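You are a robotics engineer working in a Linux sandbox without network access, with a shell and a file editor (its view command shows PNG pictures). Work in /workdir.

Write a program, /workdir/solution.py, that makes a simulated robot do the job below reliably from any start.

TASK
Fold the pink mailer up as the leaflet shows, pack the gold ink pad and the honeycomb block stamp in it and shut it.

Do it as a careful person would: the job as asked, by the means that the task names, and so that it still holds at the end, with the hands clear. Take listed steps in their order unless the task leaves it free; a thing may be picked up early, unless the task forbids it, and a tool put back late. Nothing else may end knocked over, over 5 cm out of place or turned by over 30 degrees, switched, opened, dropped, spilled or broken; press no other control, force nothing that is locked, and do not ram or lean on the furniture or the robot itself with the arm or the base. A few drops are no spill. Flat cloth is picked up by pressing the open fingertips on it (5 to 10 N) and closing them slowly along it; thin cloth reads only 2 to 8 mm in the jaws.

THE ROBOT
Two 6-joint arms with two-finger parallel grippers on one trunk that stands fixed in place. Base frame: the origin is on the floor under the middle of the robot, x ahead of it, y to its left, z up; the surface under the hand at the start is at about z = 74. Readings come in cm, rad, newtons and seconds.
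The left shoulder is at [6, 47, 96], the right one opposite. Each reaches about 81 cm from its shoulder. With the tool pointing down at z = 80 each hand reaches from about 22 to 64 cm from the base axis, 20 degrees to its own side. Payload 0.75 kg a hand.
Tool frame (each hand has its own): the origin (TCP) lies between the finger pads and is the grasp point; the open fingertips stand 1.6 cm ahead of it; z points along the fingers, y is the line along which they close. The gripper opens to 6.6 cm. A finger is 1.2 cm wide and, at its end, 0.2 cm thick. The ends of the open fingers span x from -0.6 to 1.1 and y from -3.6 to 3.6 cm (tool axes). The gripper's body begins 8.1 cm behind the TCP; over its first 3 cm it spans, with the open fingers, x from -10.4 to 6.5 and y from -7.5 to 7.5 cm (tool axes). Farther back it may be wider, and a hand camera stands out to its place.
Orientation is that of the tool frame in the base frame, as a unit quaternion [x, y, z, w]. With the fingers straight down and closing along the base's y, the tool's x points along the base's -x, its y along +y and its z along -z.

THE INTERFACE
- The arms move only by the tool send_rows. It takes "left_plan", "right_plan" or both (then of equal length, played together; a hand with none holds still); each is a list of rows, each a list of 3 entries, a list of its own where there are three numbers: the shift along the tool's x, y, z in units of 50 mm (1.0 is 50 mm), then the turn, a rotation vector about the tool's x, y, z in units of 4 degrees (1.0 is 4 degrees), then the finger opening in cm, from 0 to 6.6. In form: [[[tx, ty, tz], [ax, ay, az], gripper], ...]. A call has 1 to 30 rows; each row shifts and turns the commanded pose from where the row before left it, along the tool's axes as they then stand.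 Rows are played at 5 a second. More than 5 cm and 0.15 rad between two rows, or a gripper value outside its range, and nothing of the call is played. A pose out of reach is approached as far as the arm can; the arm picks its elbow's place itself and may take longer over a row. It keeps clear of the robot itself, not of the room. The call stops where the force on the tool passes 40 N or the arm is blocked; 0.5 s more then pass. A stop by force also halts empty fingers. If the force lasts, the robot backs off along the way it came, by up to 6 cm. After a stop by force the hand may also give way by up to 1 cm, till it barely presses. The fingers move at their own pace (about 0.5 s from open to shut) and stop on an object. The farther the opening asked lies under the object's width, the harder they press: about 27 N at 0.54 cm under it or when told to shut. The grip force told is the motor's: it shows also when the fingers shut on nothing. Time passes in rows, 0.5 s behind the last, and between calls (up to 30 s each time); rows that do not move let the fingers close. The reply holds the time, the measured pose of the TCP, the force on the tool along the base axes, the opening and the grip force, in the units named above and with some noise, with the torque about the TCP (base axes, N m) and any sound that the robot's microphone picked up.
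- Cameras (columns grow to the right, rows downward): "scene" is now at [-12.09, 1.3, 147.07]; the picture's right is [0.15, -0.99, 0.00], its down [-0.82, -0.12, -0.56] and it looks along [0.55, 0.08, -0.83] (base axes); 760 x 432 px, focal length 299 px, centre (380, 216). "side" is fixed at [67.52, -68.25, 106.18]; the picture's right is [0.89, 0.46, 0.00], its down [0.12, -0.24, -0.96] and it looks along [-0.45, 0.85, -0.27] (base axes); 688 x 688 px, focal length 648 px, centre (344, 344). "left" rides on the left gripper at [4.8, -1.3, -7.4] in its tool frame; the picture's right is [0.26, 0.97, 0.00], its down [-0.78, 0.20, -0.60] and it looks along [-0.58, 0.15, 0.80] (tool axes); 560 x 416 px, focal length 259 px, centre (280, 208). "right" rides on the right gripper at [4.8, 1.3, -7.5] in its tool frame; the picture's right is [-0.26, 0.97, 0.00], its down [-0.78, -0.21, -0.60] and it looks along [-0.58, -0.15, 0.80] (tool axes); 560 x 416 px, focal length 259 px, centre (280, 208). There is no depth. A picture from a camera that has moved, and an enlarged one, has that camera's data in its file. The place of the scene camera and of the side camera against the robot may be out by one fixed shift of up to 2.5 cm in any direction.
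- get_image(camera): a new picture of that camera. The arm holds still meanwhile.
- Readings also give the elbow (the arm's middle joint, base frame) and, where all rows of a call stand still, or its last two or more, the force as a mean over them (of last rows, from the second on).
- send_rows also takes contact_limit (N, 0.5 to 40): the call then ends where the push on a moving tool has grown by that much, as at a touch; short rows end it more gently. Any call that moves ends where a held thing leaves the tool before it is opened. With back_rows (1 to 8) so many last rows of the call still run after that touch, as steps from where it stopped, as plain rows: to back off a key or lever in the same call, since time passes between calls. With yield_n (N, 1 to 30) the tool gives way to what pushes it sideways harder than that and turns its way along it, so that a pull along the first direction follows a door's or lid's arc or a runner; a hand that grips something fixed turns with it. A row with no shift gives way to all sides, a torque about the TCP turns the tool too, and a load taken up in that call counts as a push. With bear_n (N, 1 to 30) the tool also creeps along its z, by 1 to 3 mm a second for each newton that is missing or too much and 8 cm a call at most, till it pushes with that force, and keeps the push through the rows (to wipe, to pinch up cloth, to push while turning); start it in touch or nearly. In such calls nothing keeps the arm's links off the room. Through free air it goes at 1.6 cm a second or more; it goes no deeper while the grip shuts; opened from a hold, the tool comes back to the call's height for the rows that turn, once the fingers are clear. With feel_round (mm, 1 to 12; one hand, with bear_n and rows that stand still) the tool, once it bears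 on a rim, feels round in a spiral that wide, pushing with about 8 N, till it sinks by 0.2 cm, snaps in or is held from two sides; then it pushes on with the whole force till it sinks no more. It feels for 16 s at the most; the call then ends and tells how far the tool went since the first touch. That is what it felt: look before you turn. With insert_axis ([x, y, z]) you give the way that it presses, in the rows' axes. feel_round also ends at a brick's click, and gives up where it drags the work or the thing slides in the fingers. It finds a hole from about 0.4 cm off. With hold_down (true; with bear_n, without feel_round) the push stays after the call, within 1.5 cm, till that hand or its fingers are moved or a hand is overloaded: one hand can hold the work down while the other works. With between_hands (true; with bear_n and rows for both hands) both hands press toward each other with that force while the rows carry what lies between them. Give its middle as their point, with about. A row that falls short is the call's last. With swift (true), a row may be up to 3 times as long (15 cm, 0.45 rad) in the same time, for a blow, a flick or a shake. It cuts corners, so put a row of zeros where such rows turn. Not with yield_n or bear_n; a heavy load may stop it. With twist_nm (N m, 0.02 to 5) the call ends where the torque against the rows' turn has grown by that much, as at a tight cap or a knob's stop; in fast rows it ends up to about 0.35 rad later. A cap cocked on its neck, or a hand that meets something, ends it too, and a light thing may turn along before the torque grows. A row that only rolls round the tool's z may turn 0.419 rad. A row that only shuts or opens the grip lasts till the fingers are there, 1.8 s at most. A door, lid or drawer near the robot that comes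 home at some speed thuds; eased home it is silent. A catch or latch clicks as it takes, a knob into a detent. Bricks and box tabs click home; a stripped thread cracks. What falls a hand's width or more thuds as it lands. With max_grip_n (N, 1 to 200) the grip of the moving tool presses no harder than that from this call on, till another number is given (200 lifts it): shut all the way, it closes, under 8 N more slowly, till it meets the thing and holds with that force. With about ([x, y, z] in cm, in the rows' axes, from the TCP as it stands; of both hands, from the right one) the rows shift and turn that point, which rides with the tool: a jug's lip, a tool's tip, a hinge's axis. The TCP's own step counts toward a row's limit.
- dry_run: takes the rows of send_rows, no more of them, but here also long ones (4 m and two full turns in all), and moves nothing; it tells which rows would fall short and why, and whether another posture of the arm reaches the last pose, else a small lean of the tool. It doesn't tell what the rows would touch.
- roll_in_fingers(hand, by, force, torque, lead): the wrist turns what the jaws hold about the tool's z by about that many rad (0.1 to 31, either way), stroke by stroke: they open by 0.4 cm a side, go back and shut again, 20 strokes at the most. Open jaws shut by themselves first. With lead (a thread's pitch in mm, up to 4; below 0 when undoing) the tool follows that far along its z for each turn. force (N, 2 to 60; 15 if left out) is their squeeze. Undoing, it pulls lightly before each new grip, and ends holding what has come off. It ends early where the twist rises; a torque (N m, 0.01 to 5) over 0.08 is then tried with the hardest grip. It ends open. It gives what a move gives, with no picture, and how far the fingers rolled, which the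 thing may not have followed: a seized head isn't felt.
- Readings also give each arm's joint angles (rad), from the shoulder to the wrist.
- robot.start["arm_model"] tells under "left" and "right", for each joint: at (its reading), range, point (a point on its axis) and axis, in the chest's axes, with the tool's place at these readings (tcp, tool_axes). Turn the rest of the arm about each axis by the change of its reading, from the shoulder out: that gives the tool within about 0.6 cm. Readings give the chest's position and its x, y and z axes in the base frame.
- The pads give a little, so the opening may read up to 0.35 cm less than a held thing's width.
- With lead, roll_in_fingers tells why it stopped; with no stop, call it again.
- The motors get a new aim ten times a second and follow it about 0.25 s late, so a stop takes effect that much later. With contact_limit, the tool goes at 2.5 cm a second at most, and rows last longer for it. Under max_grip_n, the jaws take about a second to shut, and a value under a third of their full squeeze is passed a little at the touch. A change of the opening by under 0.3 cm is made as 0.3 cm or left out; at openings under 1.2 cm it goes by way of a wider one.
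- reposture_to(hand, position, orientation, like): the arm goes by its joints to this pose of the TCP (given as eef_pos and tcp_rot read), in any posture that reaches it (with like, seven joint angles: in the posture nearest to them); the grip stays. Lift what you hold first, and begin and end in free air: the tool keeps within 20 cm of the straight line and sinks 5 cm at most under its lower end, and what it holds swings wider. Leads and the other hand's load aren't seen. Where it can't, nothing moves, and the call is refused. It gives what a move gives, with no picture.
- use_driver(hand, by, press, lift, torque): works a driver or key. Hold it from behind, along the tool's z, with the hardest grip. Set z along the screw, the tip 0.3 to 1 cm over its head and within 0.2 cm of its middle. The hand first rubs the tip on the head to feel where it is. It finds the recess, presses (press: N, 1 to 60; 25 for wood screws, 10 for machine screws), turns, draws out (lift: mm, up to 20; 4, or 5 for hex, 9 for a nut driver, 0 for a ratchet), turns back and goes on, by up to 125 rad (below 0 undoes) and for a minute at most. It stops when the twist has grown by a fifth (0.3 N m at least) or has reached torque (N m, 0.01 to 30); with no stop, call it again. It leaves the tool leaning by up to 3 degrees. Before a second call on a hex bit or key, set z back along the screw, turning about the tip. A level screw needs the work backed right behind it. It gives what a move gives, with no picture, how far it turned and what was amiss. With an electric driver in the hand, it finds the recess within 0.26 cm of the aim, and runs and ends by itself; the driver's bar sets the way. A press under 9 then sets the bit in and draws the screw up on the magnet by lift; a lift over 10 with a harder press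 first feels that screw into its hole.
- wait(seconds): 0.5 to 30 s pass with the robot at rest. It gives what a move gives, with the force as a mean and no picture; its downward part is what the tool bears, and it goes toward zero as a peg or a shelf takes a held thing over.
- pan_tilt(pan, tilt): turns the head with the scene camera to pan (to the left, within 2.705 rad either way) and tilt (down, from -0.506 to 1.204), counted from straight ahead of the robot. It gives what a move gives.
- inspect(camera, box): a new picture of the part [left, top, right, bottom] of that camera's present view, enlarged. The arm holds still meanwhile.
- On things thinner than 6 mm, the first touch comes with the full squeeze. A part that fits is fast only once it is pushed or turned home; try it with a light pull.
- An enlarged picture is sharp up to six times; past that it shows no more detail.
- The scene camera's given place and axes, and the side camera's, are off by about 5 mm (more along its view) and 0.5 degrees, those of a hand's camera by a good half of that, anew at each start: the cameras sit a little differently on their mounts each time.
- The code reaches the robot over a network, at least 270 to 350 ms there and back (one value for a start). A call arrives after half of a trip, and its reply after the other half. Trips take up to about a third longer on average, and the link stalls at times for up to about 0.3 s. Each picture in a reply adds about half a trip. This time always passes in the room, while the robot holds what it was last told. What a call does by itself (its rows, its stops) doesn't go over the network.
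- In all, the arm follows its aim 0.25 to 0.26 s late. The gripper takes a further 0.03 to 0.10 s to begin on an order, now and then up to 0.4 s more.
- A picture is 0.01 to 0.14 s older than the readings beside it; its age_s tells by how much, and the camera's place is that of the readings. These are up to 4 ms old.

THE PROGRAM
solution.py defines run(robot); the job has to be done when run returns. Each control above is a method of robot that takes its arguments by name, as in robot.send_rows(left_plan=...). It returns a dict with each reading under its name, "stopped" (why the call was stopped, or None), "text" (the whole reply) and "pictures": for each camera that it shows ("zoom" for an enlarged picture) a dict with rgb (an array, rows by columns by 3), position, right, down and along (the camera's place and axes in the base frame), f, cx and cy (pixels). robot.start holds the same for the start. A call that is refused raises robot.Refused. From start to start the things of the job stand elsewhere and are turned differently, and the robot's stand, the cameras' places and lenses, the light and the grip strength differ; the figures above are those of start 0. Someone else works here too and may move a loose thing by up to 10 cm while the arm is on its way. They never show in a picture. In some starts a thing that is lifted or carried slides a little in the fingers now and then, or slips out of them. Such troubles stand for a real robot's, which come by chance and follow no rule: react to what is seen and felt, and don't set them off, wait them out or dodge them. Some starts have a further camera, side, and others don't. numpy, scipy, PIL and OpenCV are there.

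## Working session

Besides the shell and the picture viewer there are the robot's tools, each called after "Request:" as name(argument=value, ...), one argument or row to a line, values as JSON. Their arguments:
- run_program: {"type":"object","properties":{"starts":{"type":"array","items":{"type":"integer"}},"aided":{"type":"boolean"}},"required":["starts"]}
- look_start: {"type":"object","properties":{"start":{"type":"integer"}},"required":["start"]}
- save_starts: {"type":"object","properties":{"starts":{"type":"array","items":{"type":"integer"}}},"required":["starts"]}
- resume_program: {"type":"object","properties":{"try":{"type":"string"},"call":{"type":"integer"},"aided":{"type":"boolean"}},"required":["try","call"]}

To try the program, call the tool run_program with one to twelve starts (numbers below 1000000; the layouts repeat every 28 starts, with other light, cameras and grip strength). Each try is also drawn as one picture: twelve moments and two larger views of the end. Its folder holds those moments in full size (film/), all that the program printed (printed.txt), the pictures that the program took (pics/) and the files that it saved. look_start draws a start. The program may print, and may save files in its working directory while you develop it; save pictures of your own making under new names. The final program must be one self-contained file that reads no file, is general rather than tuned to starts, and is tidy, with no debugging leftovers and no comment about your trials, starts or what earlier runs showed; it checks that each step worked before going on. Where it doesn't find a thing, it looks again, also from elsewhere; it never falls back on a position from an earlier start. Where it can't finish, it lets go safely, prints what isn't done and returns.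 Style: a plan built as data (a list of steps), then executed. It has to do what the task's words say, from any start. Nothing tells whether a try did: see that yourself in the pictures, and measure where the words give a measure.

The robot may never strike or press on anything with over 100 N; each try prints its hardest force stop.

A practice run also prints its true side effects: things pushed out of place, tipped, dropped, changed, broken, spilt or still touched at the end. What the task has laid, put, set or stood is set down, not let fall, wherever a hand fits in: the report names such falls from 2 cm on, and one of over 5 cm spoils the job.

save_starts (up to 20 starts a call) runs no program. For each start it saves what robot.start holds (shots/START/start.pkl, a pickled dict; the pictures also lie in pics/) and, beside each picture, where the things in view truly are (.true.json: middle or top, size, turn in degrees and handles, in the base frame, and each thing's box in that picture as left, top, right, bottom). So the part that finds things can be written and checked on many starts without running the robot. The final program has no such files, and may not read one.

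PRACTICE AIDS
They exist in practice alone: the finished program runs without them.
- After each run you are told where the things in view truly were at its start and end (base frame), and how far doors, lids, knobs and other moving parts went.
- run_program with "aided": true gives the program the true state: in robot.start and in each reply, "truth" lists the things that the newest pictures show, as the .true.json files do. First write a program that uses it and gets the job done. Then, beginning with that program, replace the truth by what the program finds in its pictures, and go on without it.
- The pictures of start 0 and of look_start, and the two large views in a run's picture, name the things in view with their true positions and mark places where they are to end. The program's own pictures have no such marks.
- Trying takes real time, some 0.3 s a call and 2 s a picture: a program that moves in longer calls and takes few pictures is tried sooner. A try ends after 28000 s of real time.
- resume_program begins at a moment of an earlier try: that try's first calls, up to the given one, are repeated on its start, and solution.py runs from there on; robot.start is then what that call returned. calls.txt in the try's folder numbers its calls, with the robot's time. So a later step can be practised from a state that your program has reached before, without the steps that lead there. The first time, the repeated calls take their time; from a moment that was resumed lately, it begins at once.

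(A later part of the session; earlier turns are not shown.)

```bash
cd /workdir; cmp solution.py dev/final_v1.py && echo same; wc solution.py; ls; ls -d */ | tail -5
```

```text
same
 1701 10326 86469 solution.py
__pycache__
dev
pics
runs
shots
solution.py
start0
dev/
pics/
runs/
shots/
start0/
```

```bash
cd /workdir; ls runs | tail -5; ls runs/096* | head -30
```

```text
096_start113
096_start114
096_start115
096_start116
096_start117
runs/096_start112:
calls.txt
film
film.png
pics
printed.txt
solution.py

runs/096_start113:
calls.txt
film
film.png
pics
printed.txt
solution.py

runs/096_start114:
calls.txt
film
film.png
pics
printed.txt
solution.py

runs/096_start115:
calls.txt
film
film.png
pics
printed.txt
```

Request:
run_program(
  starts=[118,119,120,121,122,123],
)

```text
start 118: the program ran to its end; ended at 1340 s after 955 calls; force stops 0; side effects: none; picture: runs/097_start118/film.png
truly, at the start (base frame, cm): pink mailer middle [31.4, -5.1, 74.1], turned -81.0 degrees; gold ink pad middle [39.5, 25.3, 74.9], turned -138.0 degrees; pink mailer inside top [31.7, -5.0, 74.3], turned -81.0 degrees; honeycomb block stamp middle [42.8, -33.5, 74.9], turned 7.0 degrees; pink mailer left inner wall middle [28.4, 13.8, 74.1], turned to 0.0 degrees (shut 90.0, open 0.0); pink mailer left wall top middle [28.9, 10.5, 74.1], turned to 0.0 degrees (shut 90.0, open 0.0); pink mailer left outer wall middle [29.4, 7.1, 74.1], turned to -0.0 degrees (shut 90.0, open 0.0); pink mailer left back ear middle [38.2, 7.7, 74.1], turned to 0.0 degrees (shut 90.0, open 0.0); pink mailer right inner wall middle [34.3, -24.0, 74.1], turned to 0.0 degrees (shut 90.0, open 0.0); pink mailer right wall top middle [33.8, -20.7, 74.1], turned to 0.0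 degrees (shut 90.0, open 0.0); pink mailer right outer wall middle [33.3, -17.4, 74.1], turned to -0.0 degrees (shut 90.0, open 0.0); pink mailer left lid wing middle [47.3, 8.0, 74.1], turned to 0.0 degrees (shut 90.0, open 0.0); pink mailer left front ear middle [20.8, 5.0, 74.1], turned to -0.0 degrees (shut 90.0, open 0.0); pink mailer right back ear middle [41.9, -15.2, 74.1], turned to 0.0 degrees (shut 90.0, open 0.0); pink mailer right front ear middle [24.5, -18.0, 74.1], turned to -0.0 degrees (shut 90.0, open 0.0); pink mailer back wall middle [40.2, -3.7, 74.1], turned to -0.0 degrees (shut 90.0, open 0.0)
truly, at the end (base frame, cm): pink mailer middle [33.9, -4.2, 74.1], turned -85.0 degrees; gold ink pad middle [34.4, -0.6, 75.2], turned 95.0 degrees; pink mailer inside top [34.3, -4.2, 74.3], turned -85.0 degrees; honeycomb block stamp middle [34.8, -7.7, 75.2], turned 95.0 degrees; pink mailer right wall top middle [34.7, -13.2, 80.3], turned to 82.8 degrees (shut 90.0, open 0.0); pink mailer right front ear middle [31.4, -13.5, 77.1], turned to 89.5 degrees (shut 90.0, open 0.0); pink mailer right outer wall middle [34.7, -13.6, 77.2], turned to 89.6 degrees (shut 90.0, open 0.0); pink mailer right inner wall middle [34.6, -12.8, 77.3], turned to 96.5 degrees (shut 90.0, open 0.0); pink mailer right lid wing middle [34.6, -12.3, 77.8], turned to 93.7 degrees (shut 90.0, open 0.0); pink mailer right back ear middle [37.9, -12.9, 77.0], turned to 89.5 degrees (shut 90.0, open 0.0); napkin middle [58.1, 51.1, 76.7], its own corners [[47.9, 61.7, 78.5], [51.7, 48.0, 74.0], [67.2, 41.5, 74.8], [73.1, 49.6, 75.5]], 23% lying open; pink mailer left wall top middle [33.2, 4.8, 80.3], turned to 80.5 degrees (shut 90.0, open 0.0); pink mailer lid middle [33.9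, -4.2, 80.0], turned to 91.0 degrees (shut 90.0, open 0.0); pink mailer left outer wall middle [33.2, 5.1, 77.2], turned to 89.6 degrees (shut 90.0, open 0.0); pink mailer left front ear middle [29.9, 4.5, 77.1], turned to 89.5 degrees (shut 90.0, open 0.0); pink mailer left inner wall middle [33.2, 4.4, 77.4], turned to 98.7 degrees (shut 90.0, open 0.0)
truly, parts that move: pink mailer left inner wall turns from 90 (shut) to 0 (open) degrees: 0 at the start, -0.1 to 109 on the way, 98.7 at the end; pink mailer left wall top turns from 90 (shut) to 0 (open) degrees: 0 at the start, 0 to 98.9 on the way, 80.5 at the end; pink mailer left outer wall turns from 90 (shut) to 0 (open) degrees: -0 at the start, -0.1 to 90.4 on the way, 89.6 at the end; pink mailer left back ear turns from 90 (shut) to 0 (open) degrees: 0 at the start, -0.1 to 163.6 on the way, 89.5 at the end; pink mailer right inner wall turns from 90 (shut) to 0 (open) degrees: 0 at the start, 0 to 109.4 on the way, 96.5 at the end; pink mailer right wall top turns from 90 (shut) to 0 (open) degrees: 0 at the start, 0 to 98.1 on the way, 82.8 at the end; pink mailer right outer wall turns from 90 (shut) to 0 (open) degrees: -0 at the start, -0.1 to 96.6 on the way, 89.6 at the end; pink mailer left lid wing turns from 90 (shut) to 0 (open) degrees: 0 at the start, -1.5 to 172 on the way, 95.5 at the end
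The mailer is folded, packed and shut.

start 119: the program ran to its end; ended at 1325 s after 913 calls; force stops 0; side effects: none; picture: runs/097_start119/film.png
truly, at the start (base frame, cm): pink mailer middle [27.9, -4.4, 74.1], turned -123.0 degrees; gold ink pad middle [36.9, 23.7, 74.9], turned 60.0 degrees; pink mailer inside top [28.2, -4.6, 74.3], turned -123.0 degrees; honeycomb block stamp middle [39.4, -34.2, 74.9], turned 84.0 degrees; pink mailer left outer wall middle [34.7, 6.0, 74.1], turned to -0.0 degrees (shut 90.0, open 0.0); pink mailer left wall top middle [36.5, 8.8, 74.1], turned to 0.0 degrees (shut 90.0, open 0.0); pink mailer left inner wall middle [38.4, 11.6, 74.1], turned to 0.0 degrees (shut 90.0, open 0.0); pink mailer left front ear middle [26.9, 10.2, 74.1], turned to -0.0 degrees (shut 90.0, open 0.0); pink mailer left back ear middle [41.6, 0.5, 74.1], turned to 0.0 degrees (shut 90.0, open 0.0); pink mailer front wall middle [20.4, 0.5, 74.1], turned to 0.0 degrees (shut 90.0, open 0.0); pink mailer back wall middle [35.4, -9.3, 74.1], turned to -0.0 degrees (shut 90.0, open 0.0); pink mailer left lid wing middle [48.5, -5.5, 74.1], turned to 0.0 degrees (shut 90.0, open 0.0); pink mailer right lid wing middle [37.0, -22.9, 74.1], turned to 0.0 degrees (shut 90.0, open 0.0); pink mailer right back ear middle [28.9, -18.9, 74.1], turned to 0.0 degrees (shut 90.0, open 0.0); pink mailer lid middle [42.7, -14.1, 74.1], turned to -0.0 degrees (shut 90.0, open 0.0); pink mailer tuck flap middle [49.7, -18.8, 74.1], turned to -0.0 degrees (shut 90.0, open 0.0)
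truly, at the end (base frame, cm): pink mailer middle [32.6, -3.7, 74.1], turned -85.0 degrees; gold ink pad middle [33.0, 0.0, 75.2], turned -85.0 degrees; pink mailer inside top [33.0, -3.6, 74.3], turned -85.0 degrees; honeycomb block stamp middle [33.4, -7.2, 75.2], turned 94.0 degrees; pink mailer right wall top middle [33.3, -12.7, 80.3], turned to 82.4 degrees (shut 90.0, open 0.0); pink mailer right front ear middle [30.0, -12.9, 77.1], turned to 89.5 degrees (shut 90.0, open 0.0); pink mailer right outer wall middle [33.4, -13.0, 77.2], turned to 89.6 degrees (shut 90.0, open 0.0); pink mailer right inner wall middle [33.3, -12.3, 77.3], turned to 96.8 degrees (shut 90.0, open 0.0); pink mailer right lid wing middle [33.3, -11.6, 77.8], turned to 94.8 degrees (shut 90.0, open 0.0); pink mailer right back ear middle [36.5, -12.4, 77.0], turned to 89.5 degrees (shut 90.0, open 0.0); napkin middle [58.0, 51.1, 76.7], its own corners [[47.9, 61.7, 78.5], [51.7, 48.0, 74.0], [67.2, 41.6, 74.8], [73.1, 49.7, 75.5]], 23% lying open; pink mailer left wall top middle [31.9, 5.3, 80.3], turned to 81.1 degrees (shut 90.0, open 0.0); pink mailer left outer wall middle [31.8, 5.7, 77.2], turned to 89.6 degrees (shut 90.0, open 0.0); pink mailer lid middle [32.6, -3.7, 80.0], turned to 91.1 degrees (shut 90.0, open 0.0); pink mailer left front ear middle [28.5, 5.0, 77.1], turned to 89.5 degrees (shut 90.0, open 0.0); pink mailer left back ear middle [35.1, 5.6, 77.0], turned to 89.5 degrees (shut 90.0, open 0.0)
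truly, parts that move: pink mailer left outer wall turns from 90 (shut) to 0 (open) degrees: -0 at the start, -0.1 to 90.4 on the way, 89.6 at the end; pink mailer left wall top turns from 90 (shut) to 0 (open) degrees: 0 at the start, 0 to 99 on the way, 81.1 at the end; pink mailer left inner wall turns from 90 (shut) to 0 (open) degrees: 0 at the start, 0 to 111.3 on the way, 98.1 at the end; pink mailer left front ear turns from 90 (shut) to 0 (open) degrees: -0 at the start, -18.3 to 152.4 on the way, 89.5 at the end; pink mailer left back ear turns from 90 (shut) to 0 (open) degrees: 0 at the start, -0.1 to 162.9 on the way, 89.5 at the end; pink mailer front wall turns from 90 (shut) to 0 (open) degrees: 0 at the start, 0 to 143.6 on the way, 89.1 at the end; pink mailer back wall turns from 90 (shut) to 0 (open) degrees: -0 at the start, -0 to 132.1 on the way, 91.2 at the end; pink mailer left lid wing turns from 90 (shut) to 0 (open) degrees: 0 at the start, 0 to 172 on the way, 96.1 at the end
Could not move the gold ink pad out of the way: the gold ink pad is not where it was
The mailer is folded, packed and shut.

start 120: the program ran to its end; ended at 1344 s after 906 calls; force stops 0; side effects: none; picture: runs/097_start120/film.png
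truly, at the start (base frame, cm): pink mailer middle [26.8, -3.7, 74.1], turned -67.0 degrees; gold ink pad middle [40.4, 28.7, 74.9], turned 137.0 degrees; pink mailer inside top [27.1, -3.6, 74.3], turned -67.0 degrees; honeycomb block stamp middle [32.3, -35.8, 74.9], turned -11.0 degrees; pink mailer left back ear middle [30.4, 10.4, 74.1], turned to 0.0 degrees (shut 90.0, open 0.0); pink mailer left lid wing middle [39.2, 12.8, 74.1], turned to 0.0 degrees (shut 90.0, open 0.0); pink mailer back wall middle [35.0, -0.3, 74.1], turned to -0.0 degrees (shut 90.0, open 0.0); pink mailer lid middle [43.1, 3.1, 74.1], turned to -0.0 degrees (shut 90.0, open 0.0); pink mailer left outer wall middle [22.0, 7.7, 74.1], turned to -0.0 degrees (shut 90.0, open 0.0); pink mailer left wall top middle [20.7, 10.8, 74.1], turned to 0.0 degrees (shut 90.0, open 0.0); pink mailer right outer wall middle [31.6, -15.2, 74.1], turned to -0.0 degrees (shut 90.0, open 0.0); pink mailer right wall top middle [32.9, -18.3, 74.1], turned to 0.0 degrees (shut 90.0, open 0.0); pink mailer right inner wall middle [34.2, -21.4, 74.1], turned to 0.0 degrees (shut 90.0, open 0.0); pink mailer left inner wall middle [19.4, 13.9, 74.1], turned to 0.0 degrees (shut 90.0, open 0.0); pink mailer right front ear middle [23.1, -17.9, 74.1], turned to -0.0 degrees (shut 90.0, open 0.0); pink mailer tuck flap middle [50.9, 6.4, 74.1], turned to -0.0 degrees (shut 90.0, open 0.0)
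truly, at the end (base frame, cm): pink mailer middle [34.6, -3.8, 74.1], turned -85.0 degrees; gold ink pad middle [35.0, -0.1, 75.2], turned 93.0 degrees; pink mailer inside top [35.0, -3.8, 74.3], turned -85.0 degrees; honeycomb block stamp middle [34.8, -7.2, 75.2], turned 96.0 degrees; pink mailer right wall top middle [35.4, -12.8, 80.3], turned to 82.4 degrees (shut 90.0, open 0.0); pink mailer right front ear middle [32.1, -13.1, 77.1], turned to 89.5 degrees (shut 90.0, open 0.0); pink mailer right outer wall middle [35.4, -13.2, 77.2], turned to 89.6 degrees (shut 90.0, open 0.0); pink mailer right inner wall middle [35.3, -12.4, 77.3], turned to 96.8 degrees (shut 90.0, open 0.0); pink mailer right lid wing middle [35.3, -11.8, 77.8], turned to 95.0 degrees (shut 90.0, open 0.0); pink mailer right back ear middle [38.6, -12.5, 77.0], turned to 89.5 degrees (shut 90.0, open 0.0); pink mailer left wall top middle [33.8, 5.1, 80.3], turned to 80.3 degrees (shut 90.0, open 0.0); pink mailer lid middle [34.6, -3.8, 80.0], turned to 91.1 degrees (shut 90.0, open 0.0); pink mailer front wall middle [28.7, -4.4, 77.2], turned to 89.1 degrees (shut 90.0, open 0.0); napkin middle [58.1, 56.1, 76.7], its own corners [[47.9, 66.7, 78.5], [51.7, 53.0, 74.0], [67.2, 46.5, 74.8], [73.1, 54.6, 75.5]], 23% lying open; pink mailer tuck flap middle [29.0, -4.3, 77.1], turned to 88.5 degrees (shut 90.0, open 0.0); pink mailer left outer wall middle [33.8, 5.5, 77.2], turned to 89.6 degrees (shut 90.0, open 0.0)
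truly, parts that move: pink mailer left back ear turns from 90 (shut) to 0 (open) degrees: 0 at the start, -0.1 to 161.7 on the way, 89.5 at the end; pink mailer left lid wing turns from 90 (shut) to 0 (open) degrees: 0 at the start, -1.3 to 172 on the way, 96 at the end; pink mailer back wall turns from 90 (shut) to 0 (open) degrees: -0 at the start, -0 to 130.7 on the way, 91.2 at the end; pink mailer lid turns from 90 (shut) to 0 (open) degrees: -0 at the start, -4.4 to 91.1 on the way, 91.1 at the end; pink mailer left outer wall turns from 90 (shut) to 0 (open) degrees: -0 at the start, -0.1 to 90.4 on the way, 89.6 at the end; pink mailer left wall top turns from 90 (shut) to 0 (open) degrees: 0 at the start, 0 to 99.1 on the way, 80.3 at the end; pink mailer right outer wall turns from 90 (shut) to 0 (open) degrees: -0 at the start, -0.1 to 96.3 on the way, 89.6 at the end; pink mailer right wall top turns from 90 (shut) to 0 (open) degrees: 0 at the start, 0 to 98.3 on the way, 82.4 at the end
Could not pack the honeycomb block stamp: the honeycomb block stamp is not where it was
The mailer is folded, packed and shut.

start 121: the program ran to its end; ended at 1364 s after 952 calls; force stops 0; side effects: none; picture: runs/097_start121/film.png
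truly, at the start (base frame, cm): pink mailer middle [30.3, -0.1, 74.1], turned -120.0 degrees; gold ink pad middle [33.9, 33.2, 74.9], turned -147.0 degrees; pink mailer inside top [30.6, -0.3, 74.3], turned -120.0 degrees; honeycomb block stamp middle [32.2, -32.3, 74.9], turned 75.0 degrees; pink mailer right lid wing middle [40.6, -18.0, 74.1], turned to 0.0 degrees (shut 90.0, open 0.0); pink mailer right back ear middle [32.2, -14.6, 74.1], turned to 0.0 degrees (shut 90.0, open 0.0); pink mailer lid middle [45.7, -8.9, 74.1], turned to -0.0 degrees (shut 90.0, open 0.0); pink mailer back wall middle [38.1, -4.6, 74.1], turned to -0.0 degrees (shut 90.0, open 0.0); pink mailer tuck flap middle [53.0, -13.0, 74.1], turned to -0.0 degrees (shut 90.0, open 0.0); pink mailer right outer wall middle [24.1, -10.9, 74.1], turned to -0.0 degrees (shut 90.0, open 0.0); pink mailer right wall top middle [22.5, -13.9, 74.1], turned to 0.0 degrees (shut 90.0, open 0.0); pink mailer right inner wall middle [20.8, -16.8, 74.1], turned to 0.0 degrees (shut 90.0, open 0.0); pink mailer left lid wing middle [50.9, 0.2, 74.1], turned to 0.0 degrees (shut 90.0, open 0.0); pink mailer left front ear middle [28.3, 14.3, 74.1], turned to -0.0 degrees (shut 90.0, open 0.0); pink mailer left wall top middle [38.0, 13.6, 74.1], turned to 0.0 degrees (shut 90.0, open 0.0); pink mailer left outer wall middle [36.4, 10.6, 74.1], turned to -0.0 degrees (shut 90.0, open 0.0)
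truly, at the end (base frame, cm): pink mailer middle [33.1, -4.1, 74.1], turned -85.0 degrees; gold ink pad middle [33.2, -0.3, 75.2], turned 96.0 degrees; pink mailer inside top [33.5, -4.0, 74.3], turned -85.0 degrees; honeycomb block stamp middle [33.3, -7.5, 75.2], turned 96.0 degrees; pink mailer right wall top middle [33.8, -13.1, 80.3], turned to 82.1 degrees (shut 90.0, open 0.0); pink mailer right front ear middle [30.5, -13.3, 77.1], turned to 89.5 degrees (shut 90.0, open 0.0); pink mailer right outer wall middle [33.9, -13.4, 77.2], turned to 89.6 degrees (shut 90.0, open 0.0); pink mailer right inner wall middle [33.8, -12.7, 77.3], turned to 97.2 degrees (shut 90.0, open 0.0); pink mailer right lid wing middle [33.8, -12.0, 77.8], turned to 95.9 degrees (shut 90.0, open 0.0); pink mailer right back ear middle [37.0, -12.8, 77.0], turned to 89.5 degrees (shut 90.0, open 0.0); pink mailer left wall top middle [32.3, 4.9, 80.3], turned to 81.2 degrees (shut 90.0, open 0.0); pink mailer left outer wall middle [32.2, 5.2, 77.2], turned to 89.6 degrees (shut 90.0, open 0.0); pink mailer lid middle [33.1, -4.1, 80.0], turned to 91.1 degrees (shut 90.0, open 0.0); pink mailer left front ear middle [29.0, 4.6, 77.1], turned to 89.5 degrees (shut 90.0, open 0.0); pink mailer left inner wall middle [32.3, 4.5, 77.4], turned to 98.0 degrees (shut 90.0, open 0.0); pink mailer left back ear middle [35.5, 5.2, 77.0], turned to 89.5 degrees (shut 90.0, open 0.0)
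truly, parts that move: pink mailer right lid wing turns from 90 (shut) to 0 (open) degrees: 0 at the start, -22.5 to 172 on the way, 95.9 at the end; pink mailer right back ear turns from 90 (shut) to 0 (open) degrees: 0 at the start, -14 to 142.1 on the way, 89.5 at the end; pink mailer lid turns from 90 (shut) to 0 (open) degrees: -0 at the start, -5.6 to 91.1 on the way, 91.1 at the end; pink mailer back wall turns from 90 (shut) to 0 (open) degrees: -0 at the start, -0 to 132.1 on the way, 91.2 at the end; pink mailer tuck flap turns from 90 (shut) to 0 (open) degrees: -0 at the start, -0 to 123.4 on the way, 88.5 at the end; pink mailer right outer wall turns from 90 (shut) to 0 (open) degrees: -0 at the start, -0.1 to 96.6 on the way, 89.6 at the end; pink mailer right wall top turns from 90 (shut) to 0 (open) degrees: 0 at the start, 0 to 98.6 on the way, 82.1 at the end; pink mailer right inner wall turns from 90 (shut) to 0 (open) degrees: 0 at the start, 0 to 111.5 on the way, 97.2 at the end
Could not move the honeycomb block stamp out of the way: the honeycomb block stamp is not where it was
The mailer is folded, packed and shut.

start 122: the program ran to its end; ended at 1422 s after 985 calls; force stops 0; side effects: none; picture: runs/097_start122/film.png
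truly, at the start (base frame, cm): pink mailer middle [35.1, -3.3, 74.1], turned -119.0 degrees; gold ink pad middle [41.6, 27.4, 74.9], turned -137.0 degrees; pink mailer inside top [35.5, -3.5, 74.3], turned -119.0 degrees; honeycomb block stamp middle [39.9, -32.1, 74.9], turned -126.0 degrees; pink mailer left front ear middle [33.0, 11.1, 74.1], turned to -0.0 degrees (shut 90.0, open 0.0); pink mailer left outer wall middle [41.1, 7.5, 74.1], turned to -0.0 degrees (shut 90.0, open 0.0); pink mailer left wall top middle [42.8, 10.5, 74.1], turned to 0.0 degrees (shut 90.0, open 0.0); pink mailer left inner wall middle [44.4, 13.4, 74.1], turned to 0.0 degrees (shut 90.0, open 0.0); pink mailer front wall middle [27.3, 1.0, 74.1], turned to 0.0 degrees (shut 90.0, open 0.0); pink mailer right wall top middle [27.4, -17.1, 74.1], turned to 0.0 degrees (shut 90.0, open 0.0); pink mailer right outer wall middle [29.1, -14.1, 74.1], turned to -0.0 degrees (shut 90.0, open 0.0); pink mailer right inner wall middle [25.8, -20.0, 74.1], turned to 0.0 degrees (shut 90.0, open 0.0); pink mailer right back ear middle [37.2, -17.7, 74.1], turned to 0.0 degrees (shut 90.0, open 0.0); pink mailer left back ear middle [48.4, 2.6, 74.1], turned to 0.0 degrees (shut 90.0, open 0.0); pink mailer right front ear middle [21.8, -9.2, 74.1], turned to -0.0 degrees (shut 90.0, open 0.0); pink mailer right lid wing middle [45.6, -21.1, 74.1], turned to 0.0 degrees (shut 90.0, open 0.0)
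truly, at the end (base frame, cm): pink mailer middle [33.7, -2.9, 74.1], turned -85.0 degrees; gold ink pad middle [34.2, 0.8, 75.2], turned 94.0 degrees; pink mailer inside top [34.1, -2.8, 74.3], turned -85.0 degrees; honeycomb block stamp middle [34.4, -6.4, 75.2], turned -86.0 degrees; pink mailer right wall top middle [34.4, -11.9, 80.3], turned to 81.3 degrees (shut 90.0, open 0.0); pink mailer right front ear middle [31.1, -12.1, 77.1], turned to 89.5 degrees (shut 90.0, open 0.0); pink mailer right outer wall middle [34.5, -12.2, 77.2], turned to 89.6 degrees (shut 90.0, open 0.0); pink mailer right inner wall middle [34.4, -11.5, 77.4], turned to 97.9 degrees (shut 90.0, open 0.0); pink mailer right lid wing middle [34.4, -10.8, 77.8], turned to 94.8 degrees (shut 90.0, open 0.0); pink mailer right back ear middle [37.6, -11.6, 77.0], turned to 89.5 degrees (shut 90.0, open 0.0); pink mailer left wall top middle [32.9, 6.1, 80.3], turned to 80.7 degrees (shut 90.0, open 0.0); pink mailer left outer wall middle [32.9, 6.5, 77.2], turned to 89.6 degrees (shut 90.0, open 0.0); pink mailer left front ear middle [29.6, 5.8, 77.1], turned to 89.5 degrees (shut 90.0, open 0.0); pink mailer left inner wall middle [32.9, 5.7, 77.4], turned to 98.5 degrees (shut 90.0, open 0.0); pink mailer left back ear middle [36.1, 6.4, 77.0], turned to 89.5 degrees (shut 90.0, open 0.0); pink mailer left lid wing middle [33.0, 5.1, 77.8], turned to 96.1 degrees (shut 90.0, open 0.0)
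truly, parts that move: pink mailer left front ear turns from 90 (shut) to 0 (open) degrees: -0 at the start, -19.3 to 155.1 on the way, 89.5 at the end; pink mailer left outer wall turns from 90 (shut) to 0 (open) degrees: -0 at the start, -0.1 to 90.4 on the way, 89.6 at the end; pink mailer left wall top turns from 90 (shut) to 0 (open) degrees: 0 at the start, 0 to 98.4 on the way, 80.7 at the end; pink mailer left inner wall turns from 90 (shut) to 0 (open) degrees: 0 at the start, -0.1 to 110.1 on the way, 98.5 at the end; pink mailer front wall turns from 90 (shut) to 0 (open) degrees: 0 at the start, 0 to 144 on the way, 89.2 at the end; pink mailer right wall top turns from 90 (shut) to 0 (open) degrees: 0 at the start, 0 to 98.4 on the way, 81.3 at the end; pink mailer right outer wall turns from 90 (shut) to 0 (open) degrees: -0 at the start, -0.1 to 96.8 on the way, 89.6 at the end; pink mailer right inner wall turns from 90 (shut) to 0 (open) degrees: 0 at the start, -0.1 to 109.4 on the way, 97.9 at the end
Could not move the gold ink pad out of the way: the gold ink pad is not where it was
The mailer is folded, packed and shut.

start 123: the program ran to its end; ended at 1354 s after 958 calls; force stops 0; side effects: none; picture: runs/097_start123/film.png
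truly, at the start (base frame, cm): pink mailer middle [29.7, -2.7, 74.1], turned -114.0 degrees; gold ink pad middle [31.2, 27.6, 74.9], turned 21.0 degrees; pink mailer inside top [30.1, -2.8, 74.3], turned -114.0 degrees; honeycomb block stamp middle [33.3, -31.7, 74.9], turned 62.0 degrees; pink mailer left inner wall middle [37.6, 14.7, 74.1], turned to 0.0 degrees (shut 90.0, open 0.0); pink mailer left wall top middle [36.2, 11.7, 74.1], turned to 0.0 degrees (shut 90.0, open 0.0); pink mailer left outer wall middle [34.8, 8.6, 74.1], turned to -0.0 degrees (shut 90.0, open 0.0); pink mailer left front ear middle [26.5, 11.5, 74.1], turned to -0.0 degrees (shut 90.0, open 0.0); pink mailer left back ear middle [42.5, 4.2, 74.1], turned to 0.0 degrees (shut 90.0, open 0.0); pink mailer right back ear middle [32.9, -16.9, 74.1], turned to 0.0 degrees (shut 90.0, open 0.0); pink mailer right lid wing middle [41.6, -19.6, 74.1], turned to 0.0 degrees (shut 90.0, open 0.0); pink mailer right wall top middle [23.2, -17.0, 74.1], turned to 0.0 degrees (shut 90.0, open 0.0); pink mailer right outer wall middle [24.6, -14.0, 74.1], turned to -0.0 degrees (shut 90.0, open 0.0); pink mailer left lid wing middle [50.3, -0.5, 74.1], turned to 0.0 degrees (shut 90.0, open 0.0); pink mailer right inner wall middle [21.8, -20.1, 74.1], turned to 0.0 degrees (shut 90.0, open 0.0); pink mailer lid middle [45.9, -10.0, 74.1], turned to -0.0 degrees (shut 90.0, open 0.0)
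truly, at the end (base frame, cm): pink mailer middle [34.5, -4.2, 74.1], turned -86.0 degrees; gold ink pad middle [35.0, -0.6, 75.2], turned -85.0 degrees; pink mailer inside top [34.9, -4.1, 74.3], turned -86.0 degrees; honeycomb block stamp middle [35.3, -7.6, 75.2], turned 94.0 degrees; pink mailer right wall top middle [35.1, -13.1, 80.3], turned to 82.4 degrees (shut 90.0, open 0.0); pink mailer right front ear middle [31.8, -13.4, 77.1], turned to 89.5 degrees (shut 90.0, open 0.0); pink mailer right outer wall middle [35.2, -13.5, 77.2], turned to 89.6 degrees (shut 90.0, open 0.0); pink mailer right inner wall middle [35.1, -12.8, 77.3], turned to 96.9 degrees (shut 90.0, open 0.0); pink mailer right lid wing middle [35.1, -12.2, 77.8], turned to 94.0 degrees (shut 90.0, open 0.0); pink mailer right back ear middle [38.3, -12.9, 77.0], turned to 89.5 degrees (shut 90.0, open 0.0); pink mailer left wall top middle [33.8, 4.8, 80.3], turned to 80.6 degrees (shut 90.0, open 0.0); pink mailer left outer wall middle [33.8, 5.2, 77.2], turned to 89.6 degrees (shut 90.0, open 0.0); pink mailer lid middle [34.5, -4.1, 80.0], turned to 91.1 degrees (shut 90.0, open 0.0); napkin middle [58.0, 56.1, 76.7], its own corners [[47.9, 66.7, 78.5], [51.7, 53.0, 74.0], [67.2, 46.6, 74.8], [73.1, 54.7, 75.5]], 23% lying open; pink mailer left front ear middle [30.5, 4.6, 77.1], turned to 89.5 degrees (shut 90.0, open 0.0); pink mailer left inner wall middle [33.9, 4.5, 77.4], turned to 98.6 degrees (shut 90.0, open 0.0)
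truly, parts that move: pink mailer left inner wall turns from 90 (shut) to 0 (open) degrees: 0 at the start, -0.1 to 108 on the way, 98.6 at the end; pink mailer left wall top turns from 90 (shut) to 0 (open) degrees: 0 at the start, 0 to 98.5 on the way, 80.6 at the end; pink mailer left outer wall turns from 90 (shut) to 0 (open) degrees: -0 at the start, -0.1 to 90.4 on the way, 89.6 at the end; pink mailer left front ear turns from 90 (shut) to 0 (open) degrees: -0 at the start, -18.5 to 151.8 on the way, 89.5 at the end; pink mailer left back ear turns from 90 (shut) to 0 (open) degrees: 0 at the start, -0.2 to 163.4 on the way, 89.5 at the end; pink mailer right back ear turns from 90 (shut) to 0 (open) degrees: 0 at the start, -14.9 to 139.5 on the way, 89.5 at the end; pink mailer right lid wing turns from 90 (shut) to 0 (open) degrees: 0 at the start, -23.9 to 172 on the way, 94 at the end; pink mailer right wall top turns from 90 (shut) to 0 (open) degrees: 0 at the start, 0 to 98.9 on the way, 82.4 at the end
The mailer is folded, packed and shut.
```

View /workdir/runs/097_start119/film.png

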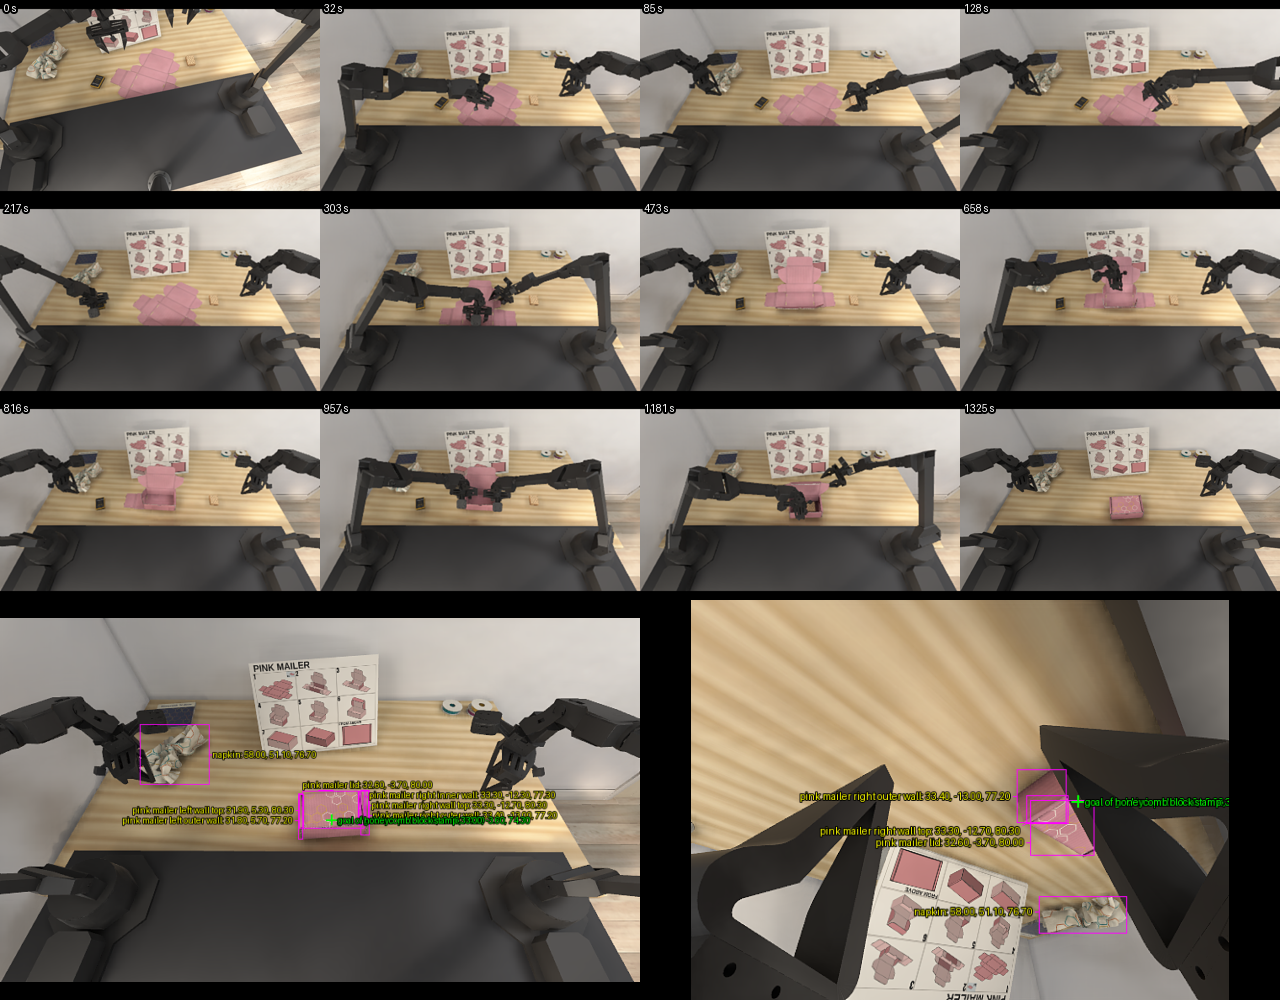

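```bash
cd /workdir; ls runs/097_start119/film; cat runs/09[67]*/printed.txt
```

```text
00_0s.png
01_32s.png
02_85s.png
03_128s.png
04_217s.png
05_303s.png
06_473s.png
07_658s.png
08_816s.png
09_957s.png
10_1181s.png
11_1325s.png
The mailer is folded, packed and shut.
Could not move the gold ink pad out of the way: the gold ink pad is not where it was
The mailer is folded, packed and shut.
The mailer is folded, packed and shut.
The mailer is folded, packed and shut.
The mailer is folded, packed and shut.
The mailer is folded, packed and shut.
The mailer is folded, packed and shut.
Could not move the gold ink pad out of the way: the gold ink pad is not where it was
The mailer is folded, packed and shut.
Could not pack the honeycomb block stamp: the honeycomb block stamp is not where it was
The mailer is folded, packed and shut.
Could not move the honeycomb block stamp out of the way: the honeycomb block stamp is not where it was
The mailer is folded, packed and shut.
Could not move the gold ink pad out of the way: the gold ink pad is not where it was
The mailer is folded, packed and shut.
The mailer is folded, packed and shut.
```

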